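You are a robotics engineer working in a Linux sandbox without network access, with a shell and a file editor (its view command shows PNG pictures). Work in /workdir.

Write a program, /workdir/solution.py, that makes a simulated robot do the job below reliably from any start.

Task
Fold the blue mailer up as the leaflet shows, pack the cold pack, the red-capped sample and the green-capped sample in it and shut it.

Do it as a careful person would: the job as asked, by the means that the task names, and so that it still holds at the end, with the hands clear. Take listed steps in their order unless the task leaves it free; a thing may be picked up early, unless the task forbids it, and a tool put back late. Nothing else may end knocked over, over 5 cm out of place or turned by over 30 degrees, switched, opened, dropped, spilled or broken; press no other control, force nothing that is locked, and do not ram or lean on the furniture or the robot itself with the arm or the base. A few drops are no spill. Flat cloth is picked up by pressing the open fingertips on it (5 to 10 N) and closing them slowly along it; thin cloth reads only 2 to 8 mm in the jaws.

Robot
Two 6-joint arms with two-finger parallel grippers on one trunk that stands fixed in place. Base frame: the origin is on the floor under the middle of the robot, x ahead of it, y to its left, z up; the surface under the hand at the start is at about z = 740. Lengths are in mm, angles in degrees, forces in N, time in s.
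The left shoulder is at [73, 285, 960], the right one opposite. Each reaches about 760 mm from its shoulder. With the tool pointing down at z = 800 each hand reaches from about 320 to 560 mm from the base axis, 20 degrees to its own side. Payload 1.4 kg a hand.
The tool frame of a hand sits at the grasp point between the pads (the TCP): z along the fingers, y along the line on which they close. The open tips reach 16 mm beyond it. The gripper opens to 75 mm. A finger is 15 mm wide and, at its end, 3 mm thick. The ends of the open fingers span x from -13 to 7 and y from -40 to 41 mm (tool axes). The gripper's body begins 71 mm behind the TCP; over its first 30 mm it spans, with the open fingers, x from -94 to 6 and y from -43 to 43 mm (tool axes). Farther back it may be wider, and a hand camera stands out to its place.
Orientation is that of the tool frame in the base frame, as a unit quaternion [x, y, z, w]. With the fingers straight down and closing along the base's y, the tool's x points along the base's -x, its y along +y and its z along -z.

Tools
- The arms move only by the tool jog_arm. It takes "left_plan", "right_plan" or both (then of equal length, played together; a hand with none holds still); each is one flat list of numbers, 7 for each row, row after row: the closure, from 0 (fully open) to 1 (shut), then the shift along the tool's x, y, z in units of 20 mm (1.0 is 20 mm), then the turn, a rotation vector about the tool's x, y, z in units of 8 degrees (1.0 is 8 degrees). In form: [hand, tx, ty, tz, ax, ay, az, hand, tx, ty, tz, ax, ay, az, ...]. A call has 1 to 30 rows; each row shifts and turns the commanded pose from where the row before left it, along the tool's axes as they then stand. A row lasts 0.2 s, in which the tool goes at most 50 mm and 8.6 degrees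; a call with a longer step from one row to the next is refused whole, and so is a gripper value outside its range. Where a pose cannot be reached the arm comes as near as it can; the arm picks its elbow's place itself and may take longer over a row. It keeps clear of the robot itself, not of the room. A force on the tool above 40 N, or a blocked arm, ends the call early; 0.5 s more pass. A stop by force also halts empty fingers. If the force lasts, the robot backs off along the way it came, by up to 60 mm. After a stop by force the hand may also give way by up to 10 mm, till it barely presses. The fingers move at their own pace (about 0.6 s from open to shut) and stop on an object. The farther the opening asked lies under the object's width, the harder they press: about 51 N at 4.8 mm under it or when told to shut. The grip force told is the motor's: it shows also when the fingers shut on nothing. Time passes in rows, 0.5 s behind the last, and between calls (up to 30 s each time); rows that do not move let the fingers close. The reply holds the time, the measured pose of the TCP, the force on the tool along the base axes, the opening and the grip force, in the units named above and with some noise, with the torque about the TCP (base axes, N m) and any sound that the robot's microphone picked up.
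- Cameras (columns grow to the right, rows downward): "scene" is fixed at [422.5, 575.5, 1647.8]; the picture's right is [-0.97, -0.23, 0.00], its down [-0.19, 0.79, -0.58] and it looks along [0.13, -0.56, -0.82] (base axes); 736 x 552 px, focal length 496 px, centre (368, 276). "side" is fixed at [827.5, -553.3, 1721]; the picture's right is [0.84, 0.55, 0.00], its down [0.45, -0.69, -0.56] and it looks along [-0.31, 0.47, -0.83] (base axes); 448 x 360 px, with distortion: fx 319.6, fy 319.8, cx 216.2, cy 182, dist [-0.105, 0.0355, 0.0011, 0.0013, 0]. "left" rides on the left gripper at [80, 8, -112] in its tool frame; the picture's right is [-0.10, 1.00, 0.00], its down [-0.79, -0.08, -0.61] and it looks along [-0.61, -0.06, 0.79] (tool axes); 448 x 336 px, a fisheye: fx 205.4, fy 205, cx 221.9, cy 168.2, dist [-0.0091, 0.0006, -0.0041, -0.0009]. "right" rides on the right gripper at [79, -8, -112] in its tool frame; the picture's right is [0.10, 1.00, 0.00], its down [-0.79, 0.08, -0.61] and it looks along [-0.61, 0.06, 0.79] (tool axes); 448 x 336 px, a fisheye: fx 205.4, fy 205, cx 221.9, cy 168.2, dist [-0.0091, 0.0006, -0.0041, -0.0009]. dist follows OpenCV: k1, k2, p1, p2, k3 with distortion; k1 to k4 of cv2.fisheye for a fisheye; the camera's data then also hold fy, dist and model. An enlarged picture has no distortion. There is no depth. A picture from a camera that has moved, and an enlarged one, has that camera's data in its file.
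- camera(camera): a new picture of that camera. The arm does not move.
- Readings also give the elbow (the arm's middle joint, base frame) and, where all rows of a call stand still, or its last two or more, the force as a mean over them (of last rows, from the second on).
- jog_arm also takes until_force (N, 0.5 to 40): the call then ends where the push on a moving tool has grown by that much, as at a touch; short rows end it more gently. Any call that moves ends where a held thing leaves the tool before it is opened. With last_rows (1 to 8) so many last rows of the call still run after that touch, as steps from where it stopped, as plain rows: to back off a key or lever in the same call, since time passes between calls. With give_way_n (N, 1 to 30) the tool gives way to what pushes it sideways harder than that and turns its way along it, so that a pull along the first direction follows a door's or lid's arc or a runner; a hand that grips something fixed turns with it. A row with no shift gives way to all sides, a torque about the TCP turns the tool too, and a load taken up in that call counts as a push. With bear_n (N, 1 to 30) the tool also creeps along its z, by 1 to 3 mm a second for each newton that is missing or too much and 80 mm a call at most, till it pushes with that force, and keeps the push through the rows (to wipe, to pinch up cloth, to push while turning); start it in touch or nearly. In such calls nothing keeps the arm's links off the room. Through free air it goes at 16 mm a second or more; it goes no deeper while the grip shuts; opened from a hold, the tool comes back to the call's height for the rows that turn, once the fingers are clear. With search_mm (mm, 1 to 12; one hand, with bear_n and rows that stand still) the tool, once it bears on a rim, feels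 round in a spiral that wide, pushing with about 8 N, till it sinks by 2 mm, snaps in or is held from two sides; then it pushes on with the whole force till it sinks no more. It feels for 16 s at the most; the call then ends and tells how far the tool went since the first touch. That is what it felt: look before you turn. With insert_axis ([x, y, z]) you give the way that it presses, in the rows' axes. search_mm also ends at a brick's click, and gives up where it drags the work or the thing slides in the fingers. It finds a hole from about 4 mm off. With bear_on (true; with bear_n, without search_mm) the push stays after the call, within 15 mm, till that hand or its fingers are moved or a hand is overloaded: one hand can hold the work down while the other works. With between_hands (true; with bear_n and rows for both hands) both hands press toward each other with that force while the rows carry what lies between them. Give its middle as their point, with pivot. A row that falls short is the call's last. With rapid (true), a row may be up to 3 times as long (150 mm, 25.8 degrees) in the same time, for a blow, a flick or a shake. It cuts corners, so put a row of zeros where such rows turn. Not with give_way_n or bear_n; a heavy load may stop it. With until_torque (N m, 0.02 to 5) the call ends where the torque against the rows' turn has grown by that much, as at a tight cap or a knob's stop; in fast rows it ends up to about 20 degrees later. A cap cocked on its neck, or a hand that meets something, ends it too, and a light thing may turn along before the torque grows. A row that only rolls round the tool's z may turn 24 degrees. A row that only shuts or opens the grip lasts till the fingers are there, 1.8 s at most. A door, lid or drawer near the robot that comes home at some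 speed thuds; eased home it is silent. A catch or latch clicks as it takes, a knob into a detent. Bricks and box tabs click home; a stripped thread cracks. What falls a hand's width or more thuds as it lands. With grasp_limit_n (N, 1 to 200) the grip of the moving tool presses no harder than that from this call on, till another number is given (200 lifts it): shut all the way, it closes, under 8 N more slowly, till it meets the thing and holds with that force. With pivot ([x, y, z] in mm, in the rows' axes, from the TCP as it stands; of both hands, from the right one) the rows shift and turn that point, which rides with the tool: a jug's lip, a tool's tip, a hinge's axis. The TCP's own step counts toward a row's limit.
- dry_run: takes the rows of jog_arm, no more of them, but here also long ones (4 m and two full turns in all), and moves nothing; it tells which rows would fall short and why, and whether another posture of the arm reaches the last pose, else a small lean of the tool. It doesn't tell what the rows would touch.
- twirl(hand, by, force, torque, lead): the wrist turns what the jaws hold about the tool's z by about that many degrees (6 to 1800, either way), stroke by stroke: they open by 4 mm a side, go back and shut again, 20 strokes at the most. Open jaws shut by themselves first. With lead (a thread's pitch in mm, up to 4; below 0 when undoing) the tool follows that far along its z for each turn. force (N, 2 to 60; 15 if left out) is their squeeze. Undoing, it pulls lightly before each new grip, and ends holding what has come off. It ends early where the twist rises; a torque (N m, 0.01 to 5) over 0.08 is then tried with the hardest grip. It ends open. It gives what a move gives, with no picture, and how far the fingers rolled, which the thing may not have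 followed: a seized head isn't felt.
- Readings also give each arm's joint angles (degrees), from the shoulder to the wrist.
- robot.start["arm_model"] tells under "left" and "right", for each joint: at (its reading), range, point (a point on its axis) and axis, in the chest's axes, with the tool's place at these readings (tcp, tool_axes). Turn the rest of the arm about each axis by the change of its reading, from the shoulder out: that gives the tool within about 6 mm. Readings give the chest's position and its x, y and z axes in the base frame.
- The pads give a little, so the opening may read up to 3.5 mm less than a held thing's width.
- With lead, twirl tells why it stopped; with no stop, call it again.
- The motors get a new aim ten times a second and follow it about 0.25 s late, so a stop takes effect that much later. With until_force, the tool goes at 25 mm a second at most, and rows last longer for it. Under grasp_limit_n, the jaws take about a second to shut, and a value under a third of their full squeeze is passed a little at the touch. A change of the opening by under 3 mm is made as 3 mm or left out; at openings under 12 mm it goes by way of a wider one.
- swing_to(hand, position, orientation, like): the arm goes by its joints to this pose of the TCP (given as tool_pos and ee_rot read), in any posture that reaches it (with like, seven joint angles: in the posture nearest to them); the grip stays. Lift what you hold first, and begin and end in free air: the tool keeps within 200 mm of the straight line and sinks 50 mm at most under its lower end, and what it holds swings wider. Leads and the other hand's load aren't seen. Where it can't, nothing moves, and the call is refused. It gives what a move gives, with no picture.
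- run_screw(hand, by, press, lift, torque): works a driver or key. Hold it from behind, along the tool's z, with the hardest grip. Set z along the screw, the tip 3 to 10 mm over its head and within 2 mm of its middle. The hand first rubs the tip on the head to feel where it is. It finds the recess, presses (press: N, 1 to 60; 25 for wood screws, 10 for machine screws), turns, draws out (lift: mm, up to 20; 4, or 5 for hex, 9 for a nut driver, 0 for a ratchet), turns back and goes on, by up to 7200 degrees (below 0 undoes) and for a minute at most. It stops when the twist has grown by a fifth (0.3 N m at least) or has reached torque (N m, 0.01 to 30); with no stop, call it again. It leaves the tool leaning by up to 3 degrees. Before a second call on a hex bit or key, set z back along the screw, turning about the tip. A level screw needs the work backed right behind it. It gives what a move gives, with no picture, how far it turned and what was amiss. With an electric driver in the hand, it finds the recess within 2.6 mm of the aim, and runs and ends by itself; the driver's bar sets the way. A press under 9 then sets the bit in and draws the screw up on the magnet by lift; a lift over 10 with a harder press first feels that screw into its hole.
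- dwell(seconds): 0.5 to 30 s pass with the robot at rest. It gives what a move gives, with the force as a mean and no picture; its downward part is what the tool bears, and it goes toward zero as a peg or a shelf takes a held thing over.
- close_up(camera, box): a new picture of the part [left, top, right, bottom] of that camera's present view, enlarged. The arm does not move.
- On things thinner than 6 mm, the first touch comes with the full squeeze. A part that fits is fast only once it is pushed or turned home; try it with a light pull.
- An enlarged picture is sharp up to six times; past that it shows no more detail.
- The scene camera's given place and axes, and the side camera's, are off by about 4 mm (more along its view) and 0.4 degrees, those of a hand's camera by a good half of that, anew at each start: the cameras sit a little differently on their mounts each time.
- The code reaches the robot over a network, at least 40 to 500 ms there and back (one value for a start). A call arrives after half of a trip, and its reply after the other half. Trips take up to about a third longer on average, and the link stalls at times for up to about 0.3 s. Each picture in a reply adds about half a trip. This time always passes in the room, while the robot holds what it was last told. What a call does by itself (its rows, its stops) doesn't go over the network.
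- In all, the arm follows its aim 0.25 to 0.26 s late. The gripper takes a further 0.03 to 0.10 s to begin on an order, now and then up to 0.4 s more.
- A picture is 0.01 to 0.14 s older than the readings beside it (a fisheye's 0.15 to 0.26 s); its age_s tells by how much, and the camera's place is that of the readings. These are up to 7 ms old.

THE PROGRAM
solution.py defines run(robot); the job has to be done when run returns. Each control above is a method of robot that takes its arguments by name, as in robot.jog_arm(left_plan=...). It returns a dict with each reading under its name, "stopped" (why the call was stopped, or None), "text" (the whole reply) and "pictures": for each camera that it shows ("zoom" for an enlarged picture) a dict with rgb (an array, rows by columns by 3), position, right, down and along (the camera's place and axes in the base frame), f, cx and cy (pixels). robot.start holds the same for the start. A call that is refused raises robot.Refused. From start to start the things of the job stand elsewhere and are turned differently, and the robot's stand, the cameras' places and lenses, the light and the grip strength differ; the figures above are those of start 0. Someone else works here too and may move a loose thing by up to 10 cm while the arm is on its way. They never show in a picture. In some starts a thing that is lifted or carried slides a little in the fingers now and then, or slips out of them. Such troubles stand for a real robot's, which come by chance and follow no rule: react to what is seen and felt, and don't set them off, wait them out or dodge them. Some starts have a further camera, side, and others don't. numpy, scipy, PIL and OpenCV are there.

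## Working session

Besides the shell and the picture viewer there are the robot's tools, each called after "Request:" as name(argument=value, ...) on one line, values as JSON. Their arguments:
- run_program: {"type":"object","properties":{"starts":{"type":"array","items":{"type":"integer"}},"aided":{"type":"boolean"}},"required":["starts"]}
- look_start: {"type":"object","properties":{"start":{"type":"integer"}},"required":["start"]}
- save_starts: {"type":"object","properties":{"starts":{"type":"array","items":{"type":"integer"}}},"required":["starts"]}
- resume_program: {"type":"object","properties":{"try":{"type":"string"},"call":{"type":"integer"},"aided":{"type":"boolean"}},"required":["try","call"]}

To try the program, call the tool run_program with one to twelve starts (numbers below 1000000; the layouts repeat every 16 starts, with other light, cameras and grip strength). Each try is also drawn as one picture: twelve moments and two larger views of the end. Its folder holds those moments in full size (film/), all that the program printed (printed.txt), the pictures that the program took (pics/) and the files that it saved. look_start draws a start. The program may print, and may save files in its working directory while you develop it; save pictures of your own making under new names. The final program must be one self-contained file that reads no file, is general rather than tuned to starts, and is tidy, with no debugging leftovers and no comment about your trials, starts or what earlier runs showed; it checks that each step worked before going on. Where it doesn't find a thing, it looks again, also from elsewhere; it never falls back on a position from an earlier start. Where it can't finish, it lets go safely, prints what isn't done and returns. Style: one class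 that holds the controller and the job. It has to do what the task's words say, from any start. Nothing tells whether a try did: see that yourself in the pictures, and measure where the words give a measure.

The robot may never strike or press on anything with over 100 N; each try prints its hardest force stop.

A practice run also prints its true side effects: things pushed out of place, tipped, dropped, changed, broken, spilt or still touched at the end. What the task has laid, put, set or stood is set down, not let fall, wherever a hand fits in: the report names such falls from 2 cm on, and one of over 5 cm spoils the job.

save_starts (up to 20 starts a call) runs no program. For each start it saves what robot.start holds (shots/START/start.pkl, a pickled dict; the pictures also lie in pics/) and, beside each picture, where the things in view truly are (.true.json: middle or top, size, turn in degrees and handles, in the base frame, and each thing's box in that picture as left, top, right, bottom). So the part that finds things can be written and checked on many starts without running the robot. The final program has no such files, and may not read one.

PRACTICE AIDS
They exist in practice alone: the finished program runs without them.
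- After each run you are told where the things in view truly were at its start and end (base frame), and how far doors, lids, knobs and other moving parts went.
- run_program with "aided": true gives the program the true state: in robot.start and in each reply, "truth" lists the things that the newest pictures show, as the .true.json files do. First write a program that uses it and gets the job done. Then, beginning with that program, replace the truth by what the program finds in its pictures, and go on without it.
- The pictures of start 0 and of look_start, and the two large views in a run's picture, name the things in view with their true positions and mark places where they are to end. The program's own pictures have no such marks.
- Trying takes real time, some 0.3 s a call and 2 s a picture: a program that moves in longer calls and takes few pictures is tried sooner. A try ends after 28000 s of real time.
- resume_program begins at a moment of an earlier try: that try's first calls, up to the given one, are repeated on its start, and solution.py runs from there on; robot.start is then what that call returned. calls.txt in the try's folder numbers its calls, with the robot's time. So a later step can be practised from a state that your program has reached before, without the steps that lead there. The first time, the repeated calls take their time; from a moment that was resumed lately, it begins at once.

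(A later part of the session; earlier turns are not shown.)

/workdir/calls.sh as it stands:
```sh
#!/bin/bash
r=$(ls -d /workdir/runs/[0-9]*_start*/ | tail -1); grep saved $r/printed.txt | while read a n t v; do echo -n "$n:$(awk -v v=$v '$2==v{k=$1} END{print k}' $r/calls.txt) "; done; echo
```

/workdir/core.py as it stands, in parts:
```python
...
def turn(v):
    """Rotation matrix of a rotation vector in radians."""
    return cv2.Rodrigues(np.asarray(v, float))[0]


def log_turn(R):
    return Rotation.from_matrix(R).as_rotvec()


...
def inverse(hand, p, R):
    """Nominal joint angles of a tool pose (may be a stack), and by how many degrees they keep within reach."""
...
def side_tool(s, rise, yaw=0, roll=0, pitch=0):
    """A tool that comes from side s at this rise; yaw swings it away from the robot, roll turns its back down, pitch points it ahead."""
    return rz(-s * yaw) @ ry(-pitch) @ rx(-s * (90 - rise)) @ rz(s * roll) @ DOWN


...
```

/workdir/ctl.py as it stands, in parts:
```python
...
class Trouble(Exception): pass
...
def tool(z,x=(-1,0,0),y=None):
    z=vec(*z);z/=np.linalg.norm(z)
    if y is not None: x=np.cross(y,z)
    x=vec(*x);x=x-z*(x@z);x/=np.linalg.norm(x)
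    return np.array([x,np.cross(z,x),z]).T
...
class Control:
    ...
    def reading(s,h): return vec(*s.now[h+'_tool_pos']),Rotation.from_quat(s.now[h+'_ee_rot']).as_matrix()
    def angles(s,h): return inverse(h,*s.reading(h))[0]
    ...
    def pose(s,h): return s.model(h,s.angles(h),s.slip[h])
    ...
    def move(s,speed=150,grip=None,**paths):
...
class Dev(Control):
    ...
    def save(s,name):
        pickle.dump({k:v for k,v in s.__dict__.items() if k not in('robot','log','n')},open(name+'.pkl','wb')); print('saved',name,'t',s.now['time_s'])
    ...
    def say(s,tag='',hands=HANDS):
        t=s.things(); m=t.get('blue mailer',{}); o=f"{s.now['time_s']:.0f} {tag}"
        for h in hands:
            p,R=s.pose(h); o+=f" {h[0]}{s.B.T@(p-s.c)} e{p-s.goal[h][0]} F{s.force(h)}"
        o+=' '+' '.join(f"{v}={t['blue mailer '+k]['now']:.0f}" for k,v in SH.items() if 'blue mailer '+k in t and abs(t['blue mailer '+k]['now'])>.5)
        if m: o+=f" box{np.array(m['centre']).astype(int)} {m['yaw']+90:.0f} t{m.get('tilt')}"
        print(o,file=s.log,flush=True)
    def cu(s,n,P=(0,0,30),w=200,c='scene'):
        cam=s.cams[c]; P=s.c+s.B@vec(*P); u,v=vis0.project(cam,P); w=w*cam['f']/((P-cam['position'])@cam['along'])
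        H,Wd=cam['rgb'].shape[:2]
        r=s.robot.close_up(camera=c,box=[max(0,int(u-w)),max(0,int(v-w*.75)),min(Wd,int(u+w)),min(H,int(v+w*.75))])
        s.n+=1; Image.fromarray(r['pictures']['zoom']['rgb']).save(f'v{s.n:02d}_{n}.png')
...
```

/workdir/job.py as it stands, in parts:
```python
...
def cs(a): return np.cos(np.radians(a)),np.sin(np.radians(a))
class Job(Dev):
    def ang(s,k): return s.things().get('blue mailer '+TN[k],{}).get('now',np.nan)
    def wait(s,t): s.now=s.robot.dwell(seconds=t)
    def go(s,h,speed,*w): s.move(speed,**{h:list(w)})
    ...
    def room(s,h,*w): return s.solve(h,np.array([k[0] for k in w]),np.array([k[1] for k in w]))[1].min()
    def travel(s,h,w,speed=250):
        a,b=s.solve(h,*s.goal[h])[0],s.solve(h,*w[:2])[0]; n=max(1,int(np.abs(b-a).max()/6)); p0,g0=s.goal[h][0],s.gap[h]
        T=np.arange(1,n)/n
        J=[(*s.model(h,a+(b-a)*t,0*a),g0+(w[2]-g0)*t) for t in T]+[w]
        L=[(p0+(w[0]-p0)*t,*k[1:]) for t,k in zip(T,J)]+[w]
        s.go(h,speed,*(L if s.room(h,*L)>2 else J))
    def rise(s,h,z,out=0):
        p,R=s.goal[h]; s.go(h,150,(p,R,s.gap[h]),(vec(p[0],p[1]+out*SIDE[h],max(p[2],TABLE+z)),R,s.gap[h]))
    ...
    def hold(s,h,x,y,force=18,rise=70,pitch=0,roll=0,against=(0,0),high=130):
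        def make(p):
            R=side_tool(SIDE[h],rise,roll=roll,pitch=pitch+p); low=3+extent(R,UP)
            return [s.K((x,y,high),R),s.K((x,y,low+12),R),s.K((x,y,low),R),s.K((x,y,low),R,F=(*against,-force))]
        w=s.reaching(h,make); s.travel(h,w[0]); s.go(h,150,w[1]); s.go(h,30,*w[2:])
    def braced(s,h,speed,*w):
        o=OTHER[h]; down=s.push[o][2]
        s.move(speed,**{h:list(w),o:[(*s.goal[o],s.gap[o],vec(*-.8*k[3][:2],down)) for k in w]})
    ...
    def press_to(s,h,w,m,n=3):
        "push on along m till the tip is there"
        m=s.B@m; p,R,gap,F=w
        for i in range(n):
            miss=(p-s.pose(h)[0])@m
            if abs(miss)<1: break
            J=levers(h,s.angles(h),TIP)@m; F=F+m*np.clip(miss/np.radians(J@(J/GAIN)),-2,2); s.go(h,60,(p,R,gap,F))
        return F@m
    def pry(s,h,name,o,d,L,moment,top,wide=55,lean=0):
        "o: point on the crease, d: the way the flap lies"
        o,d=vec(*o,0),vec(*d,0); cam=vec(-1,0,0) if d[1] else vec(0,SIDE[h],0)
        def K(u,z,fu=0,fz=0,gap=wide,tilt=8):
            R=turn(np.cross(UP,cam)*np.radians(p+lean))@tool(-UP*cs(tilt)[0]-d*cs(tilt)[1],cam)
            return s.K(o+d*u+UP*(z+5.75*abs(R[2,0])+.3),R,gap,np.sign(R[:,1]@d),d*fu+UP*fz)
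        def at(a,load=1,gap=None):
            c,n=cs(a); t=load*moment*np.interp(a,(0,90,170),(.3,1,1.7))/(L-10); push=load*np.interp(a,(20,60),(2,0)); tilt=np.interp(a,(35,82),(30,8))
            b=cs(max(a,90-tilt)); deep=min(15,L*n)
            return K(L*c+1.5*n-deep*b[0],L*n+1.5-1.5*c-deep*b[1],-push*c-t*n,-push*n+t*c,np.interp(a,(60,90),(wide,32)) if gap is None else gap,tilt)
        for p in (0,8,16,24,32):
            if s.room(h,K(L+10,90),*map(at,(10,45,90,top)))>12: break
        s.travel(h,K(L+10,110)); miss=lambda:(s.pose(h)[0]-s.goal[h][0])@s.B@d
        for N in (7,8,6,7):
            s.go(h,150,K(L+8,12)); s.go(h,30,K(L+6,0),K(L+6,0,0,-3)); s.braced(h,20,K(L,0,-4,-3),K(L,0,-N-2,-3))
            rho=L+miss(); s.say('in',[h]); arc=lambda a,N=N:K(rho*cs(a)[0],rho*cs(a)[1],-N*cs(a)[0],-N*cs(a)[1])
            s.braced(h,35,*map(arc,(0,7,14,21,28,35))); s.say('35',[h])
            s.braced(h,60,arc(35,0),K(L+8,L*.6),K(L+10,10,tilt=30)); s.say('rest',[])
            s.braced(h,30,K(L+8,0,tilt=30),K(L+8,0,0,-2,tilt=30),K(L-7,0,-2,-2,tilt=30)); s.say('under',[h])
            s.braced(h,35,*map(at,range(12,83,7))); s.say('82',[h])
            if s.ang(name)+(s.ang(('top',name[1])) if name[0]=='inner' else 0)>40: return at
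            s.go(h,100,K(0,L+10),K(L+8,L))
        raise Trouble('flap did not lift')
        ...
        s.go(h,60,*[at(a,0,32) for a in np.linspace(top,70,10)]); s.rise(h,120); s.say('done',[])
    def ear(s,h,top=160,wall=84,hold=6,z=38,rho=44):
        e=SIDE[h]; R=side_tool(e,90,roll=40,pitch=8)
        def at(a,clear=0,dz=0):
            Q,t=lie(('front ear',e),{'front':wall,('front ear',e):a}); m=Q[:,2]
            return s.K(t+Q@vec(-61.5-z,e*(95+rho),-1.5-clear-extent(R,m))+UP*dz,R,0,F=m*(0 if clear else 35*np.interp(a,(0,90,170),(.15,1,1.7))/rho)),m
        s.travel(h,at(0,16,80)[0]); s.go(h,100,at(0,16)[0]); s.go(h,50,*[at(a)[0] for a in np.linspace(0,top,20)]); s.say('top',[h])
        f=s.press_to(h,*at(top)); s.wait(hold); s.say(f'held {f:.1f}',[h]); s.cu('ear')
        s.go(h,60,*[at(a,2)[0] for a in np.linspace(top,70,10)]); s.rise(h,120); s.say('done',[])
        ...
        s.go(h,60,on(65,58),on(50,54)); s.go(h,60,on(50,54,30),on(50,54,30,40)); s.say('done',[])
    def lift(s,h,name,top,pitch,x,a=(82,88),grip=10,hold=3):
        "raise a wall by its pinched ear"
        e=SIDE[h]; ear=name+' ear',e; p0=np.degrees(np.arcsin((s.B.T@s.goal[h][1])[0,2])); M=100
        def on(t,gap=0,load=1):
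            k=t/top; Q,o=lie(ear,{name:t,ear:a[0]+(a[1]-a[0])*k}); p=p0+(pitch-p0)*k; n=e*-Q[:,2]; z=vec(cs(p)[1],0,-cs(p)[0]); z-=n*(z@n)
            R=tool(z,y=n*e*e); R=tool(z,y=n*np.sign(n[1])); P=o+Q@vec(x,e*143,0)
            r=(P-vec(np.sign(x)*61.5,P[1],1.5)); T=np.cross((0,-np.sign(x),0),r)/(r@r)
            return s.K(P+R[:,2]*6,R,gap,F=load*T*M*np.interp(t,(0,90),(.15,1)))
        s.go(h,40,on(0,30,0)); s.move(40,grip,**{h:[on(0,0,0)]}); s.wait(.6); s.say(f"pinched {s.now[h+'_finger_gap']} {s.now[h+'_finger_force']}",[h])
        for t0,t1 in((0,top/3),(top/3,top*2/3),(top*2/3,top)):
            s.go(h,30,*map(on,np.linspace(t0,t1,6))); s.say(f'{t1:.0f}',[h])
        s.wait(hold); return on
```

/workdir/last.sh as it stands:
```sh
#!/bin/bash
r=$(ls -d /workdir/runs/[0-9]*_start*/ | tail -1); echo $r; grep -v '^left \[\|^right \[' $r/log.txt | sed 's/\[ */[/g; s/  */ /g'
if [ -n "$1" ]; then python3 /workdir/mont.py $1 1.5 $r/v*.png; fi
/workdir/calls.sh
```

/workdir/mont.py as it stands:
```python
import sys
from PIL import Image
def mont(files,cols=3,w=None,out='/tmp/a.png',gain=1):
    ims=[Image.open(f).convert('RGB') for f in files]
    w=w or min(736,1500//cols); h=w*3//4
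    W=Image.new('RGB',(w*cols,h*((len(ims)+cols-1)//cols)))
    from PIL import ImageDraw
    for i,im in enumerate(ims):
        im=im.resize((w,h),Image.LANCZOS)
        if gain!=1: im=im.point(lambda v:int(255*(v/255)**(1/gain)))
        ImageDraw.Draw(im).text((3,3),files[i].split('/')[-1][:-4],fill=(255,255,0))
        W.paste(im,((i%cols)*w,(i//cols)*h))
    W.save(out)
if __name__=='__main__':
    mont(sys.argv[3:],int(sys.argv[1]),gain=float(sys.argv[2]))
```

Request:
resume_program(try="037_start6", call=4, aided=true)

```text
start 6: the program ran to its end; ended at 46 s after 21 calls; force stops 0; side effects: lab box is still touched; picture: runs/038_start6/film.png
truly, at the start (base frame, mm): blue mailer middle [399.0, 61.0, 741.0], turned -90.0 degrees; cold pack middle [406.0, 515.0, 748.0], turned 102.0 degrees; blue mailer inside top [403.0, 61.0, 743.0], turned -90.0 degrees; red-capped sample middle [334.0, -288.0, 748.0], turned -31.0 degrees; green-capped sample middle [502.0, -273.0, 748.0], turned -165.0 degrees; blue mailer left front ear middle [302.0, 184.0, 741.0], turned to -0.0 degrees (shut 90.0, open 0.0); blue mailer right front ear middle [302.0, -62.0, 741.0], turned to -0.0 degrees (shut 90.0, open 0.0); blue mailer front wall middle [301.0, 61.0, 741.0], turned to 0.0 degrees (shut 90.0, open 0.0); blue mailer left outer wall middle [399.0, 196.0, 741.0], turned to 0.0 degrees (shut 90.0, open 0.0); blue mailer left wall top middle [399.0, 236.0, 741.0], turned to 0.0 degrees (shut 90.0, open 0.0); blue mailer right outer wall middle [399.0, -74.0, 741.0], turned to 0.0 degrees (shut 90.0, open 0.0); blue mailer right wall top middle [399.0, -114.0, 741.0], turned to 0.0 degrees (shut 90.0, open 0.0); blue mailer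 left inner wall middle [399.0, 275.0, 741.0], turned to 0.0 degrees (shut 90.0, open 0.0); blue mailer right inner wall middle [399.0, -153.0, 741.0], turned to 0.0 degrees (shut 90.0, open 0.0); blue mailer left back ear middle [496.0, 184.0, 741.0], turned to 0.0 degrees (shut 90.0, open 0.0); blue mailer back wall middle [497.0, 61.0, 741.0], turned to -0.0 degrees (shut 90.0, open 0.0)
truly, at the end (base frame, mm): blue mailer middle [406.0, 60.0, 741.0], turned -93.0 degrees; cold pack middle [406.0, 515.0, 748.0], turned 102.0 degrees; blue mailer inside top [410.0, 59.0, 743.0], turned -93.0 degrees; red-capped sample middle [334.0, -288.0, 748.0], turned -31.0 degrees; green-capped sample middle [502.0, -273.0, 748.0], turned -165.0 degrees; blue mailer front wall middle [308.0, 65.0, 745.0], turned to 4.8 degrees (shut 90.0, open 0.0); blue mailer right front ear middle [302.0, -57.0, 744.0], turned to 0.0 degrees (shut 90.0, open 0.0); blue mailer right outer wall middle [398.0, -75.0, 742.0], turned to 0.1 degrees (shut 90.0, open 0.0); blue mailer left front ear middle [317.0, 180.0, 764.0], turned to 43.9 degrees (shut 90.0, open 0.0); blue mailer right wall top middle [395.0, -115.0, 742.0], turned to -0.0 degrees (shut 90.0, open 0.0); blue mailer back wall middle [504.0, 54.0, 742.0], turned to -0.0 degrees (shut 90.0, open 0.0); blue mailer right back ear middle [495.0, -68.0, 742.0], turned to 0.1 degrees (shut 90.0, open 0.0); blue mailer left outer wall middle [413.0, 194.0, 742.0], turned to 0.0 degrees (shut 90.0, open 0.0); blue mailer right inner wall middle [393.0, -154.0, 742.0], turned to -0.0 degrees (shut 90.0, open 0.0); blue mailer left wall top middle [416.0, 234.0, 742.0], turned to -0.0 degrees (shut 90.0, open 0.0); blue mailer left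 inner wall middle [418.0, 273.0, 742.0], turned to -0.0 degrees (shut 90.0, open 0.0)
truly, parts that move: blue mailer left front ear turns from 90 (shut) to 0 (open) degrees: -0 at the start, -0 to 80.4 on the way, 43.9 at the end; blue mailer right front ear turns from 90 (shut) to 0 (open) degrees: -0 at the start, -0 to -0 on the way, 0 at the end; blue mailer front wall turns from 90 (shut) to 0 (open) degrees: 0 at the start, 0 to 16.2 on the way, 4.8 at the end; blue mailer left outer wall turns from 90 (shut) to 0 (open) degrees: 0 at the start, 0 to 0 on the way, 0 at the end; blue mailer left wall top turns from 90 (shut) to 0 (open) degrees: 0 at the start, 0 to 0 on the way, -0 at the end; blue mailer right outer wall turns from 90 (shut) to 0 (open) degrees: 0 at the start, 0 to 0.1 on the way, 0.1 at the end; blue mailer right wall top turns from 90 (shut) to 0 (open) degrees: 0 at the start, 0 to 0 on the way, -0 at the end; blue mailer left inner wall turns from 90 (shut) to 0 (open) degrees: 0 at the start, 0 to 0 on the way, -0 at the end
saved s1 t 25.0
saved s2 t 45.5
```

```bash
cd /workdir; ./last.sh 2
```

```text
/workdir/runs/038_start6/
14 in l[-83.3 122.5 3.9] e[-1.3 -2.6 -0.2] F[0.2 -9. -3. ] box[399 61 741] 0 t0
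17 35 l[-82.7 115.1 32.2] e[-0.7 2.5 -3.3] F[0. -5.3 0.6] lfe=31 box[399 61 741] 0 t0
19 rest lfe=10 box[399 61 741] 0 t0
21 under l[-83. 122. 14.3] e[-1. 0.4 0.2] F[-0.2 -4.1 -4.5] lfe=12 box[399 61 741] 0 t0
25 82 l[-81.9 84.5 45.4] e[0.1 1. -0.8] F[-0.4 -0.9 -1. ] lfe=80 box[399 61 741] 0 t0
30 pinched 3.3 6.9 l[-97.3 103.3 42.1] e[0.7 2.5 -1. ] F[0.2 -0. -0.3] lfe=79 box[399 61 741] 0 t0
32 25 l[-89.9 104.1 46. ] e[-15.3 1.5 -7.8] F[2.9 1.6 8.7] lfe=80 F=7 box[399 61 742] 0 t0
34 50 l[-74.1 107.3 48.1] e[-25.2 2.6 -5.5] F[4.5 1.6 5.2] lfe=79 F=12 box[404 60 741] -3 t0
36 75 l[-66.2 110.6 48.9] e[-40.2 3.5 6.1] F[5.5 0.2 -4.4] lfe=77 F=16 box[405 60 741] -3 t0
46 done lfe=44 F=5 box[406 60 741] -3 t0
s1:12 s2:24 
```

```bash
cd /workdir; python3 - <<'E'
s=open('job.py').read()
s=s.replace("def lift(s,h,name,top,pitch,x,a=(82,88),grip=10,hold=3):","def lift(s,h,name,top,p0,pitch,x,a=(82,88),grip=10,hold=3):").replace("p0=np.degrees(np.arcsin((s.B.T@s.goal[h][1])[0,2])); M=100","M=100")
s=s.replace("s.say(f'{t1:.0f}',[h])","s.say(f'{t1:.0f} dq{inverse(h,*s.aim[h])[0]-s.angles(h)}',[h])")
open('job.py','w').write(s)
E
cat > solution.py <<'E'
import sys; sys.path.insert(0,'/workdir')
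from job import *
def run(robot):
    s=Job(robot,load='/workdir/runs/038_start6/s1.pkl'); K=s.K
    try:
        on=s.lift('left','front',45,20,-25,-98,a=(82,82),grip=20); s.cu('up'); s.go('left',40,on(35),on(25,0,0)); s.move(60,200,left=[on(25,30,0)]); s.wait(.5); s.rise('left',130); s.say('done',[]); s.cu('done'); s.save('s2')
    except Trouble as e: print(e)
E
```

```text
(no output)
```

Request:
resume_program(try="038_start6", call=12, aided=true)

```text
start 6: the program ran to its end; ended at 47 s after 13 calls; force stops 0; side effects: lab box is still touched; picture: runs/039_start6/film.png
truly, at the start (base frame, mm): blue mailer middle [399.0, 61.0, 741.0], turned -90.0 degrees; cold pack middle [406.0, 515.0, 748.0], turned 102.0 degrees; blue mailer inside top [403.0, 61.0, 743.0], turned -90.0 degrees; red-capped sample middle [334.0, -288.0, 748.0], turned -31.0 degrees; green-capped sample middle [502.0, -273.0, 748.0], turned -165.0 degrees; blue mailer left front ear middle [302.0, 184.0, 741.0], turned to -0.0 degrees (shut 90.0, open 0.0); blue mailer right front ear middle [302.0, -62.0, 741.0], turned to -0.0 degrees (shut 90.0, open 0.0); blue mailer front wall middle [301.0, 61.0, 741.0], turned to 0.0 degrees (shut 90.0, open 0.0); blue mailer left outer wall middle [399.0, 196.0, 741.0], turned to 0.0 degrees (shut 90.0, open 0.0); blue mailer left wall top middle [399.0, 236.0, 741.0], turned to 0.0 degrees (shut 90.0, open 0.0); blue mailer right outer wall middle [399.0, -74.0, 741.0], turned to 0.0 degrees (shut 90.0, open 0.0); blue mailer right wall top middle [399.0, -114.0, 741.0], turned to 0.0 degrees (shut 90.0, open 0.0); blue mailer left inner wall middle [399.0, 275.0, 741.0], turned to 0.0 degrees (shut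 90.0, open 0.0); blue mailer right inner wall middle [399.0, -153.0, 741.0], turned to 0.0 degrees (shut 90.0, open 0.0); blue mailer left back ear middle [496.0, 184.0, 741.0], turned to 0.0 degrees (shut 90.0, open 0.0); blue mailer back wall middle [497.0, 61.0, 741.0], turned to -0.0 degrees (shut 90.0, open 0.0)
truly, at the end (base frame, mm): blue mailer middle [399.0, 61.0, 741.0], turned -90.0 degrees; cold pack middle [406.0, 515.0, 748.0], turned 102.0 degrees; blue mailer inside top [403.0, 61.0, 743.0], turned -90.0 degrees; red-capped sample middle [334.0, -288.0, 748.0], turned -31.0 degrees; green-capped sample middle [502.0, -273.0, 748.0], turned -165.0 degrees; blue mailer front wall middle [304.0, 61.0, 756.0], turned to 22.8 degrees (shut 90.0, open 0.0); blue mailer right front ear middle [305.0, -62.0, 755.0], turned to 0.0 degrees (shut 90.0, open 0.0); blue mailer right outer wall middle [399.0, -74.0, 741.0], turned to 0.0 degrees (shut 90.0, open 0.0); blue mailer left front ear middle [313.0, 175.0, 774.0], turned to 47.0 degrees (shut 90.0, open 0.0); blue mailer right wall top middle [399.0, -114.0, 742.0], turned to -0.0 degrees (shut 90.0, open 0.0); blue mailer back wall middle [497.0, 61.0, 742.0], turned to -0.0 degrees (shut 90.0, open 0.0); blue mailer right back ear middle [496.0, -62.0, 742.0], turned to 0.0 degrees (shut 90.0, open 0.0); blue mailer left outer wall middle [399.0, 196.0, 742.0], turned to 0.0 degrees (shut 90.0, open 0.0); blue mailer right inner wall middle [399.0, -153.0, 742.0], turned to -0.0 degrees (shut 90.0, open 0.0); blue mailer left wall top middle [399.0, 236.0, 742.0], turned to -0.0 degrees (shut 90.0, open 0.0); blue mailer left inner wall middle [399.0, 275.0, 742.0], turned to -0.0 degrees (shut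 90.0, open 0.0)
truly, parts that move: blue mailer left front ear turns from 90 (shut) to 0 (open) degrees: -0 at the start, -0 to 82.1 on the way, 47 at the end; blue mailer right front ear turns from 90 (shut) to 0 (open) degrees: -0 at the start, -0 to -0 on the way, 0 at the end; blue mailer front wall turns from 90 (shut) to 0 (open) degrees: 0 at the start, 0 to 44.8 on the way, 22.8 at the end; blue mailer left outer wall turns from 90 (shut) to 0 (open) degrees: 0 at the start, 0 to 0 on the way, 0 at the end; blue mailer left wall top turns from 90 (shut) to 0 (open) degrees: 0 at the start, 0 to 0 on the way, -0 at the end; blue mailer right outer wall turns from 90 (shut) to 0 (open) degrees: 0 at the start, 0 to 0 on the way, 0 at the end; blue mailer right wall top turns from 90 (shut) to 0 (open) degrees: 0 at the start, 0 to 0 on the way, -0 at the end; blue mailer left inner wall turns from 90 (shut) to 0 (open) degrees: 0 at the start, 0 to 0 on the way, -0 at the end
saved s2 t 47.2
```

```bash
cd /workdir; ./last.sh 2
```

```text
/workdir/runs/039_start6/
31 pinched 2.2 29.1 l[-96.1 102.4 44.3] e[-0.2 1.5 0.9] F[0.9 -0.9 -2.9] lfe=81 box[399 61 741] 0 t0
33 15 dq[0.4 1.1 -0.7 -0.1 -0.8 0.5] l[-83.1 101.5 51.9] e[0.8 0.6 1. ] F[0.2 0.2 2.9] lfe=82 F=15 box[399 61 741] 0 t0
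35 30 dq[0.2 1. -0.7 -0.5 -0.5 0.3] l[-69.8 102. 55.9] e[0.6 1.1 0.9] F[0.8 -0.1 1.5] lfe=82 F=30 box[399 61 741] 0 t0
37 45 dq[0.3 1. -0.7 -0.6 -0.6 0.4] l[-55. 101.7 56.2] e[1.2 0.8 0.7] F[1.5 -0.1 1.5] lfe=82 F=45 box[399 61 741] 0 t0
47 done lfe=47 F=23 box[399 61 741] 0 t0
s2:24 
```

```bash
cd /workdir
cat > solution.py <<'E'
import sys; sys.path.insert(0,'/workdir')
from job import *
def run(robot):
    s=Job(robot); s.B=np.eye(3); h='left'; p,R=s.reading(h)
    def ok(tip,Q):
        a=vec(*tip)-Q[:,2]*16
        if inverse(h,a,Q)[1]<0: return 'j'
        t=robot.dry_run(left_plan=[.3,*(R.T@(a-p)/20),*(np.degrees(log_turn(R.T@Q))/8)])['text']
        if not hasattr(s,'once') and 'short' in t: s.once=1; print(t,file=s.log)
        return t
    print(ok((300,100,770),DOWN),file=s.log); print(ok((170,30,770),DOWN),file=s.log);print(ok((200,0,770),DOWN),file=s.log)
    print(ok((200,60,770),side_tool(1,90,roll=-90,pitch=0)),side_tool(1,90,roll=-90,pitch=0),file=s.log)
E
```

```text
(no output)
```

Request:
run_program(starts=[6], aided=true)

```text
start 6: the program ran to its end; ended at 1 s after 4 calls; force stops 0; side effects: none; picture: runs/040_start6/film.png
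truly, at the start (base frame, mm): blue mailer middle [399.0, 61.0, 741.0], turned -90.0 degrees; cold pack middle [406.0, 515.0, 748.0], turned 102.0 degrees; blue mailer inside top [403.0, 61.0, 743.0], turned -90.0 degrees; red-capped sample middle [334.0, -288.0, 748.0], turned -31.0 degrees; green-capped sample middle [502.0, -273.0, 748.0], turned -165.0 degrees; blue mailer left front ear middle [302.0, 184.0, 741.0], turned to -0.0 degrees (shut 90.0, open 0.0); blue mailer right front ear middle [302.0, -62.0, 741.0], turned to -0.0 degrees (shut 90.0, open 0.0); blue mailer front wall middle [301.0, 61.0, 741.0], turned to 0.0 degrees (shut 90.0, open 0.0); blue mailer left outer wall middle [399.0, 196.0, 741.0], turned to 0.0 degrees (shut 90.0, open 0.0); blue mailer left wall top middle [399.0, 236.0, 741.0], turned to 0.0 degrees (shut 90.0, open 0.0); blue mailer right outer wall middle [399.0, -74.0, 741.0], turned to 0.0 degrees (shut 90.0, open 0.0); blue mailer right wall top middle [399.0, -114.0, 741.0], turned to 0.0 degrees (shut 90.0, open 0.0); blue mailer left inner wall middle [399.0, 275.0, 741.0], turned to 0.0 degrees (shut 90.0, open 0.0); blue mailer right inner wall middle [399.0, -153.0, 741.0], turned to 0.0 degrees (shut 90.0, open 0.0); blue mailer left back ear middle [496.0, 184.0, 741.0], turned to 0.0 degrees (shut 90.0, open 0.0); blue mailer back wall middle [497.0, 61.0, 741.0], turned to -0.0 degrees (shut 90.0, open 0.0)
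truly, at the end (base frame, mm): blue mailer middle [399.0, 61.0, 741.0], turned -90.0 degrees; cold pack middle [406.0, 515.0, 748.0], turned 102.0 degrees; blue mailer inside top [403.0, 61.0, 743.0], turned -90.0 degrees; red-capped sample middle [334.0, -288.0, 748.0], turned -31.0 degrees; green-capped sample middle [502.0, -273.0, 748.0], turned -165.0 degrees; blue mailer left front ear middle [302.0, 184.0, 741.0], turned to -0.0 degrees (shut 90.0, open 0.0); blue mailer right front ear middle [302.0, -62.0, 741.0], turned to -0.0 degrees (shut 90.0, open 0.0); blue mailer front wall middle [301.0, 61.0, 741.0], turned to 0.0 degrees (shut 90.0, open 0.0); blue mailer left outer wall middle [399.0, 196.0, 741.0], turned to 0.0 degrees (shut 90.0, open 0.0); blue mailer left wall top middle [399.0, 236.0, 741.0], turned to 0.0 degrees (shut 90.0, open 0.0); blue mailer right outer wall middle [399.0, -74.0, 741.0], turned to 0.0 degrees (shut 90.0, open 0.0); blue mailer right wall top middle [399.0, -114.0, 741.0], turned to 0.0 degrees (shut 90.0, open 0.0); blue mailer left inner wall middle [399.0, 275.0, 741.0], turned to 0.0 degrees (shut 90.0, open 0.0); blue mailer right inner wall middle [399.0, -153.0, 741.0], turned to 0.0 degrees (shut 90.0, open 0.0); blue mailer left back ear middle [496.0, 184.0, 741.0], turned to 0.0 degrees (shut 90.0, open 0.0); blue mailer back wall middle [497.0, 61.0, 741.0], turned to -0.0 degrees (shut 90.0, open 0.0)
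truly, parts that move: blue mailer left front ear turns from 90 (shut) to 0 (open) degrees: -0 at the start, -0 to -0 on the way, -0 at the end; blue mailer right front ear turns from 90 (shut) to 0 (open) degrees: -0 at the start, -0 to -0 on the way, -0 at the end; blue mailer front wall turns from 90 (shut) to 0 (open) degrees: 0 at the start, 0 to 0 on the way, 0 at the end; blue mailer left outer wall turns from 90 (shut) to 0 (open) degrees: 0 at the start, 0 to 0 on the way, 0 at the end; blue mailer left wall top turns from 90 (shut) to 0 (open) degrees: 0 at the start, 0 to 0 on the way, 0 at the end; blue mailer right outer wall turns from 90 (shut) to 0 (open) degrees: 0 at the start, 0 to 0 on the way, 0 at the end; blue mailer right wall top turns from 90 (shut) to 0 (open) degrees: 0 at the start, 0 to 0 on the way, 0 at the end; blue mailer left inner wall turns from 90 (shut) to 0 (open) degrees: 0 at the start, 0 to 0 on the way, 0 at the end
```

```bash
cd /workdir; ./last.sh | cut -c1-400
```

```text
/workdir/runs/040_start6/
every row is in reach
left hand would fall short: row 1 (row 1: the arm would meet the other arm; short by 28.0 mm and 0.0 degrees; no clear posture reaches the last pose from here; it does with the tool turned by [0.0, 15.0, 0.0] degrees about the base axes)
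left hand would fall short: row 1 (row 1: the arm would meet the other arm; short by 28.0 mm and 0.0 degrees; no clear posture reaches the last pose from here; it does with the tool turned by [0.0, 15.0, 0.0] degrees about the base axes)
left hand would fall short: row 1 (row 1: the arm would meet the other arm; short by 95.0 mm and 0.0 degrees; no clear posture reaches the last pose from here; it does with the tool turned by [-15.0, 0.0, 0.0] degrees about the base axes)
left hand would fall short: row 1 (row 1: the arm would meet the other arm; short by 75.0 mm and 26.0 degrees; no clear posture reaches the last pose from here) [[-0. 1. 0.]
 [1. 0. 0.]
 [0. 0. -1.]]
```

```bash
cd /workdir; cat > solution.py <<'E'
import sys,re; sys.path.insert(0,'/workdir')
from job import *
def run(robot):
    s=Job(robot); s.B=np.eye(3); h='left'; p0,R0=s.reading(h); out=[]
    def lim(y,z,Q):
        p,R=p0,R0; rows=[]
        for x in (380,100):
            a=vec(x,y,740+z)-Q[:,2]*16; rows+=[.3,*(R.T@(a-p)/20),*(np.degrees(log_turn(R.T@Q))/8)]; p,R=a,Q
        t=robot.dry_run(left_plan=rows)['text']; m=re.search(r'row 2: (.*?); short by ([\d.]+)',t); out.append((y,z,Q,t))
        if 'row 1:' in t: return '  r1 '
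        return f'{100+float(m[2]):4.0f}{"a" if "other arm" in m[1] else "j" if "joint" in m[1] else m[1][-5:]}' if m else '  ok '
    for n,Q in (('down',DOWN),('r-90',side_tool(1,90,roll=-90)),('r-90p10',side_tool(1,90,roll=-90,pitch=10)),('r-90p-10',side_tool(1,90,roll=-90,pitch=-10)),('p20',side_tool(1,90,pitch=20)),('p-20',side_tool(1,90,pitch=-20)),('s60',side_tool(1,60)),('s45',side_tool(1,45)),('r-45',side_tool(1,90,roll=-45)),('r40',side_tool(1,90,roll=40))):
        print(n,[lim(y,20,Q) for y in (-50,0,50,100,150,200,250)],file=s.log)
    pickle.dump(out,open('lim.pkl','wb'))
E
```

```text
(no output)
```

Request:
run_program(starts=[6])

```text
start 6: the program ran to its end; ended at 11 s after 70 calls; force stops 0; side effects: none; picture: runs/041_start6/film.png
truly, at the start (base frame, mm): blue mailer middle [399.0, 61.0, 741.0], turned -90.0 degrees; cold pack middle [406.0, 515.0, 748.0], turned 102.0 degrees; blue mailer inside top [403.0, 61.0, 743.0], turned -90.0 degrees; red-capped sample middle [334.0, -288.0, 748.0], turned -31.0 degrees; green-capped sample middle [502.0, -273.0, 748.0], turned -165.0 degrees; blue mailer left front ear middle [302.0, 184.0, 741.0], turned to -0.0 degrees (shut 90.0, open 0.0); blue mailer right front ear middle [302.0, -62.0, 741.0], turned to -0.0 degrees (shut 90.0, open 0.0); blue mailer front wall middle [301.0, 61.0, 741.0], turned to 0.0 degrees (shut 90.0, open 0.0); blue mailer left outer wall middle [399.0, 196.0, 741.0], turned to 0.0 degrees (shut 90.0, open 0.0); blue mailer left wall top middle [399.0, 236.0, 741.0], turned to 0.0 degrees (shut 90.0, open 0.0); blue mailer right outer wall middle [399.0, -74.0, 741.0], turned to 0.0 degrees (shut 90.0, open 0.0); blue mailer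 right wall top middle [399.0, -114.0, 741.0], turned to 0.0 degrees (shut 90.0, open 0.0); blue mailer left inner wall middle [399.0, 275.0, 741.0], turned to 0.0 degrees (shut 90.0, open 0.0); blue mailer right inner wall middle [399.0, -153.0, 741.0], turned to 0.0 degrees (shut 90.0, open 0.0); blue mailer left back ear middle [496.0, 184.0, 741.0], turned to 0.0 degrees (shut 90.0, open 0.0); blue mailer back wall middle [497.0, 61.0, 741.0], turned to -0.0 degrees (shut 90.0, open 0.0)
truly, at the end (base frame, mm): blue mailer middle [399.0, 61.0, 741.0], turned -90.0 degrees; cold pack middle [406.0, 515.0, 748.0], turned 102.0 degrees; blue mailer inside top [403.0, 61.0, 743.0], turned -90.0 degrees; red-capped sample middle [334.0, -288.0, 748.0], turned -31.0 degrees; green-capped sample middle [502.0, -273.0, 748.0], turned -165.0 degrees; blue mailer left front ear middle [302.0, 184.0, 741.0], turned to -0.0 degrees (shut 90.0, open 0.0); blue mailer right front ear middle [302.0, -62.0, 741.0], turned to -0.0 degrees (shut 90.0, open 0.0); blue mailer front wall middle [301.0, 61.0, 741.0], turned to 0.0 degrees (shut 90.0, open 0.0); blue mailer left outer wall middle [399.0, 196.0, 741.0], turned to 0.0 degrees (shut 90.0, open 0.0); blue mailer left wall top middle [399.0, 236.0, 741.0], turned to 0.0 degrees (shut 90.0, open 0.0); blue mailer right outer wall middle [399.0, -74.0, 741.0], turned to 0.0 degrees (shut 90.0, open 0.0); blue mailer right wall top middle [399.0, -114.0, 741.0], turned to 0.0 degrees (shut 90.0, open 0.0); blue mailer left inner wall middle [399.0, 275.0, 741.0], turned to 0.0 degrees (shut 90.0, open 0.0); blue mailer right inner wall middle [399.0, -153.0, 741.0], turned to 0.0 degrees (shut 90.0, open 0.0); blue mailer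 left back ear middle [496.0, 184.0, 741.0], turned to 0.0 degrees (shut 90.0, open 0.0); blue mailer back wall middle [497.0, 61.0, 741.0], turned to -0.0 degrees (shut 90.0, open 0.0)
truly, parts that move: blue mailer left front ear turns from 90 (shut) to 0 (open) degrees: -0 at the start, -0 to -0 on the way, -0 at the end; blue mailer right front ear turns from 90 (shut) to 0 (open) degrees: -0 at the start, -0 to -0 on the way, -0 at the end; blue mailer front wall turns from 90 (shut) to 0 (open) degrees: 0 at the start, 0 to 0 on the way, 0 at the end; blue mailer left outer wall turns from 90 (shut) to 0 (open) degrees: 0 at the start, 0 to 0 on the way, 0 at the end; blue mailer left wall top turns from 90 (shut) to 0 (open) degrees: 0 at the start, 0 to 0 on the way, 0 at the end; blue mailer right outer wall turns from 90 (shut) to 0 (open) degrees: 0 at the start, 0 to 0 on the way, 0 at the end; blue mailer right wall top turns from 90 (shut) to 0 (open) degrees: 0 at the start, 0 to 0 on the way, 0 at the end; blue mailer left inner wall turns from 90 (shut) to 0 (open) degrees: 0 at the start, 0 to 0 on the way, 0 at the end
```

```bash
cd /workdir; ./last.sh | cut -c1-400
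```

```text
/workdir/runs/041_start6/
down [' 368a', ' 284a', ' 171 body', ' 172 body', ' 171 body', ' 179 body', ' 195 body']
r-90 [' r1 ', ' r1 ', ' 228 body', ' 228 body', ' 228 body', ' 228 body', ' 228 body']
r-90p10 [' r1 ', ' r1 ', ' 286a', ' 241 body', ' 241 body', ' 241 body', ' 241 body']
r-90p-10 [' r1 ', ' 373a', ' 288a', ' 214 body', ' 214 body', ' 214 body', ' 214 body']
p20 [' r1 ', ' 308 body', ' 308 body', ' 308 body', ' 309 body', ' 309 body', ' 308 body']
p-20 [' r1 ', ' r1 ', ' 158 body', ' 158 body', ' 158 body', ' 158 body', ' 158 body']
s60 [' 252 body', ' 252 body', ' 252 body', ' 252 body', ' 251 body', ' 252 body', ' 252 body']
s45 [' 266 body', ' 266 body', ' 266 body', ' 266 body', ' 266 body', ' 266 body', ' 266 body']
r-45 [' r1 ', ' 368a', ' 214 body', ' 214 body', ' 214 body', ' 214 body', ' 214 body']
r40 [' 355a', ' 208 body', ' 208 body', ' 208 body', ' 208 body', ' 208 body', ' 208 body']
```

```bash
cd /workdir
python3 - <<'E'
s=open('job.py').read()
a=s.index("    def pry("); b=s.index("    def ear(")
s=s[:a]+'''    def hook(s,h,o,d,L,moment,angles,tilts=(30,8),wide=55):
        "o: point on the crease, d: the way the flap lies"
        o,d=vec(*o,0),vec(*d,0); cam=vec(-1,0,0) if d[1] else vec(0,SIDE[h],0)
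        def K(u,z,fu=0,fz=0,gap=wide,tilt=tilts[1]):
            R=turn(np.cross(UP,cam)*np.radians(p))@tool(-UP*cs(tilt)[0]-d*cs(tilt)[1],cam)
            return s.K(o+d*u+UP*(z+5.75*abs(R[2,0])+.3),R,gap,np.sign(R[:,1]@d),d*fu+UP*fz)
        def at(a,load=1,gap=None,out=0):
            c,n=cs(a); t=load*moment*np.interp(a,(0,90,170),(.3,1,1.7))/(L-10); push=load*np.interp(a,(20,60),(2,0)); tilt=np.interp(a,(35,82),tilts)
            b=cs(max(a,90-tilt)); deep=min(15,L*n)
            return K(L*c+1.5*n-deep*b[0]+out,L*n+1.5-1.5*c-deep*b[1],-push*c-t*n,-push*n+t*c,np.interp(a,(60,90),(wide,32)) if gap is None else gap,tilt)
        for p in (0,8,16,24,32):
            if s.room(h,K(L+10,90),*map(at,angles))>12: break
        return K,at
    def pry(s,h,name,o,d,L,moment,top):
        K,at=s.hook(h,o,d,L,moment,(10,45,90,top))
        s.travel(h,K(L+10,110)); miss=lambda:(s.pose(h)[0]-s.goal[h][0])@s.B@vec(*d,0)
        for N in (7,8,6,7):
            s.go(h,150,K(L+8,12)); s.go(h,30,K(L+6,0),K(L+6,0,0,-3)); s.braced(h,20,K(L,0,-4,-3),K(L,0,-N-2,-3))
            rho=L+miss(); s.say('in',[h]); arc=lambda a,N=N:K(rho*cs(a)[0],rho*cs(a)[1],-N*cs(a)[0],-N*cs(a)[1])
            s.braced(h,35,*map(arc,(0,7,14,21,28,35))); s.say('35',[h])
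            s.braced(h,60,arc(35,0),K(L+8,L*.6),K(L+10,10,tilt=30)); s.say('rest',[])
            s.braced(h,30,K(L+8,0,tilt=30),K(L+8,0,0,-2,tilt=30),K(L-7,0,-2,-2,tilt=30))
            s.braced(h,35,*map(at,range(12,83,7))); s.say('82',[h])
            if s.ang(name)+(s.ang(('top',name[1])) if name[0]=='inner' else 0)>40: return at
            s.go(h,100,K(0,L+10),K(L+8,L))
        raise Trouble('flap did not lift')
    def over(s,h,at,d,a0,top,hold=6):
        s.go(h,50,*map(at,np.linspace(a0,top,14))); s.say('top',[h])
        f=s.press_to(h,at(top),-vec(*d,0)*cs(top)[1]+UP*cs(top)[0]); s.wait(hold); s.say(f'held {f:.1f}',[h]); s.cu('top')
        s.go(h,60,*[at(a,0,32) for a in np.linspace(top,70,10)]); s.rise(h,120); s.say('done',[])
    def wall(s,h,a0,top=142):
        K,at=s.hook(h,(-61.5,58*SIDE[h]),(-1,0),73,100,(a0,90,top),(2,2))
        w=at(a0,0,out=12); s.travel(h,(w[0]+UP*90,*w[1:])); s.go(h,100,w); s.over(h,at,(-1,0),a0,top)
'''+s[b:]
open('job.py','w').write(s)
E
cat > solution.py <<'E'
import sys; sys.path.insert(0,'/workdir')
from job import *
def run(robot):
    s=Job(robot,load='/workdir/runs/039_start6/s2.pkl'); K=s.K
    try:
        s.rise('right',30); s.hold('right',40,-75,18,rise=60,high=30)
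        s.wall('left',23); s.save('s3')
        s.ear('left'); s.cu('done'); s.save('s4')
    except Trouble as e: print(e)
E
```

```text
(no output)
```

Request:
resume_program(try="039_start6", call=24, aided=true)

```text
start 6: the program ran to its end; ended at 109 s after 24 calls; force stops 0; side effects: lab box is still touched; picture: runs/042_start6/film.png
truly, at the start (base frame, mm): blue mailer middle [399.0, 61.0, 741.0], turned -90.0 degrees; cold pack middle [406.0, 515.0, 748.0], turned 102.0 degrees; blue mailer inside top [403.0, 61.0, 743.0], turned -90.0 degrees; red-capped sample middle [334.0, -288.0, 748.0], turned -31.0 degrees; green-capped sample middle [502.0, -273.0, 748.0], turned -165.0 degrees; blue mailer left front ear middle [302.0, 184.0, 741.0], turned to -0.0 degrees (shut 90.0, open 0.0); blue mailer right front ear middle [302.0, -62.0, 741.0], turned to -0.0 degrees (shut 90.0, open 0.0); blue mailer front wall middle [301.0, 61.0, 741.0], turned to 0.0 degrees (shut 90.0, open 0.0); blue mailer left outer wall middle [399.0, 196.0, 741.0], turned to 0.0 degrees (shut 90.0, open 0.0); blue mailer left wall top middle [399.0, 236.0, 741.0], turned to 0.0 degrees (shut 90.0, open 0.0); blue mailer right outer wall middle [399.0, -74.0, 741.0], turned to 0.0 degrees (shut 90.0, open 0.0); blue mailer right wall top middle [399.0, -114.0, 741.0], turned to 0.0 degrees (shut 90.0, open 0.0); blue mailer left inner wall middle [399.0, 275.0, 741.0], turned to 0.0 degrees (shut 90.0, open 0.0); blue mailer right inner wall middle [399.0, -153.0, 741.0], turned to 0.0 degrees (shut 90.0, open 0.0); blue mailer left back ear middle [496.0, 184.0, 741.0], turned to 0.0 degrees (shut 90.0, open 0.0); blue mailer back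 wall middle [497.0, 61.0, 741.0], turned to -0.0 degrees (shut 90.0, open 0.0)
truly, at the end (base frame, mm): blue mailer middle [404.0, 63.0, 741.0], turned -92.0 degrees; cold pack middle [406.0, 515.0, 748.0], turned 102.0 degrees; blue mailer inside top [408.0, 63.0, 743.0], turned -92.0 degrees; red-capped sample middle [334.0, -288.0, 748.0], turned -31.0 degrees; green-capped sample middle [502.0, -273.0, 748.0], turned -165.0 degrees; blue mailer right outer wall middle [398.0, -72.0, 742.0], turned to 0.0 degrees (shut 90.0, open 0.0); blue mailer right back ear middle [495.0, -64.0, 742.0], turned to 0.0 degrees (shut 90.0, open 0.0); blue mailer right wall top middle [396.0, -112.0, 742.0], turned to -0.0 degrees (shut 90.0, open 0.0); blue mailer back wall middle [502.0, 59.0, 741.0], turned to 0.0 degrees (shut 90.0, open 0.0); blue mailer left front ear middle [320.0, 171.0, 776.0], turned to 69.1 degrees (shut 90.0, open 0.0); blue mailer right inner wall middle [394.0, -151.0, 742.0], turned to -0.0 degrees (shut 90.0, open 0.0); blue mailer right front ear middle [303.0, -56.0, 751.0], turned to 0.0 degrees (shut 90.0, open 0.0); blue mailer left outer wall middle [409.0, 198.0, 742.0], turned to 0.1 degrees (shut 90.0, open 0.0); blue mailer left wall top middle [411.0, 238.0, 742.0], turned to -0.0 degrees (shut 90.0, open 0.0); blue mailer right lid wing middle [593.0, -60.0, 742.0], turned to 0.0 degrees (shut 90.0, open 0.0); blue mailer front wall middle [307.0, 67.0, 752.0], turned to 16.3 degrees (shut 90.0, open 0.0)
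truly, parts that move: blue mailer left front ear turns from 90 (shut) to 0 (open) degrees: -0 at the start, -0 to 137.5 on the way, 69.1 at the end; blue mailer right front ear turns from 90 (shut) to 0 (open) degrees: -0 at the start, -0 to -0 on the way, 0 at the end; blue mailer front wall turns from 90 (shut) to 0 (open) degrees: 0 at the start, 0 to 44.8 on the way, 16.3 at the end; blue mailer left outer wall turns from 90 (shut) to 0 (open) degrees: 0 at the start, 0 to 0.1 on the way, 0.1 at the end; blue mailer left wall top turns from 90 (shut) to 0 (open) degrees: 0 at the start, 0 to 0 on the way, -0 at the end; blue mailer right outer wall turns from 90 (shut) to 0 (open) degrees: 0 at the start, 0 to 0 on the way, 0 at the end; blue mailer right wall top turns from 90 (shut) to 0 (open) degrees: 0 at the start, 0 to 0 on the way, -0 at the end; blue mailer left inner wall turns from 90 (shut) to 0 (open) degrees: 0 at the start, 0 to 0 on the way, -0 at the end
saved s3 t 80.1
saved s4 t 109.1
```

```bash
cd /workdir; ./last.sh 3
```

```text
/workdir/runs/042_start6/
67 top l[5.8 56.9 35.2] e[6.5 -1.1 -4.1] F[0.4 -0.2 -1.1] lfe=47 F=22 box[403 63 741] -2 t0
75 held -0.5 l[-3.3 58.7 37.9] e[-2.5 0.7 -1.4] F[-0.6 -0.6 2.3] lfe=47 F=22 box[403 63 741] -2 t0
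80 done lfe=47 F=22 box[403 63 741] -2 t0
96 top l[-59.8 67.9 40.6] e[-16.4 11.7 -1.1] F[0.6 -2.3 -1.4] lfe=138 F=16 box[404 63 741] -2 t0
104 held 0.4 l[-43.6 54.2 44.8] e[-0.2 -2. 3.2] F[-0.3 -0.1 0.1] lfe=69 F=16 box[404 63 741] -2 t0
109 done lfe=69 F=16 box[404 63 741] -2 t0
s3:37 s4:47 
```

```bash
cd /workdir; sed -n 25,40p runs/042_start6/calls.txt | cut -c1-150; ls runs/042_start6/film
```

```text
25 49.8 s jog_arm
26 51.0 s jog_arm
27 51.9 s jog_arm
28 54.7 s jog_arm
29 60.1 s jog_arm
30 61.9 s jog_arm
31 66.7 s jog_arm
32 67.5 s jog_arm
33 68.5 s jog_arm
34 75.1 s dwell
35 75.3 s close_up
36 78.5 s jog_arm
37 80.1 s jog_arm
38 84.8 s jog_arm
39 88.9 s jog_arm
40 90.4 s jog_arm
00_21s.png
01_27s.png
02_33s.png
03_46s.png
04_51s.png
05_60s.png
06_67s.png
07_75s.png
08_85s.png
09_96s.png
10_104s.png
11_109s.png
```

View /tmp/a.png

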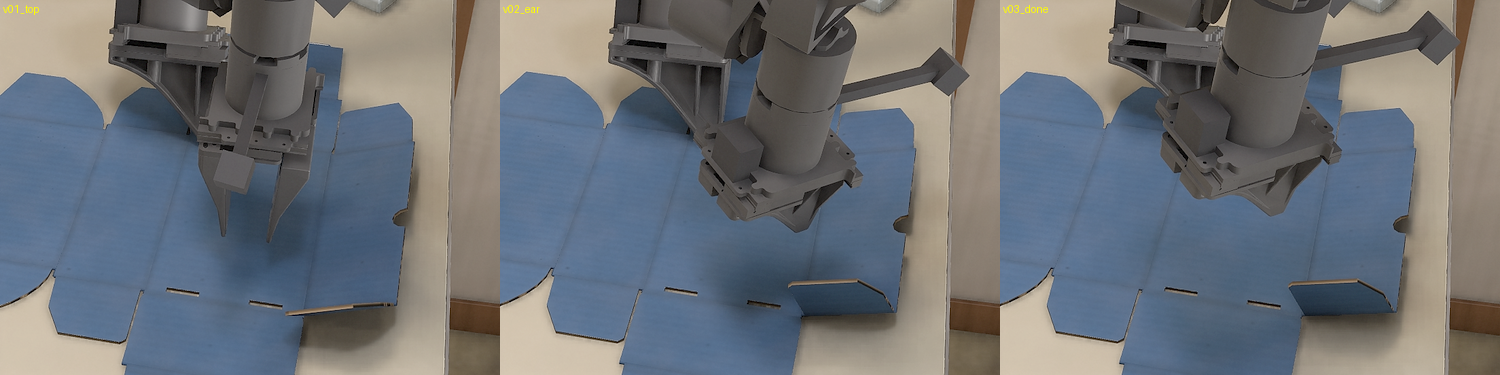

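```bash
cd /workdir; cat > solution.py <<'E'
import sys; sys.path.insert(0,'/workdir')
from job import *
def run(robot):
    s=Job(robot,load='/workdir/runs/039_start6/s2.pkl'); K=s.K
    try:
        s.rise('right',30); s.hold('right',40,-60,24,rise=60,high=30); h='left'; a0=23
        K,at=s.hook(h,(-61.5,40),(-1,0),73,100,(a0,90,142),(2,2))
        w=at(a0,0,out=12); s.travel(h,(w[0]+UP*90,*w[1:])); s.go(h,100,w); s.say('start',[h]); s.save('s'); s.cu('start')
        for a in (23,28,33,38,43,50,60,70,80,90):
            s.braced(h,30,at(a)); s.say(f'{a} {s.push[h]}',[h])
            if a in(33,60): s.cu('a')
    except Trouble as e: print(e)
E
```

```text
(no output)
```

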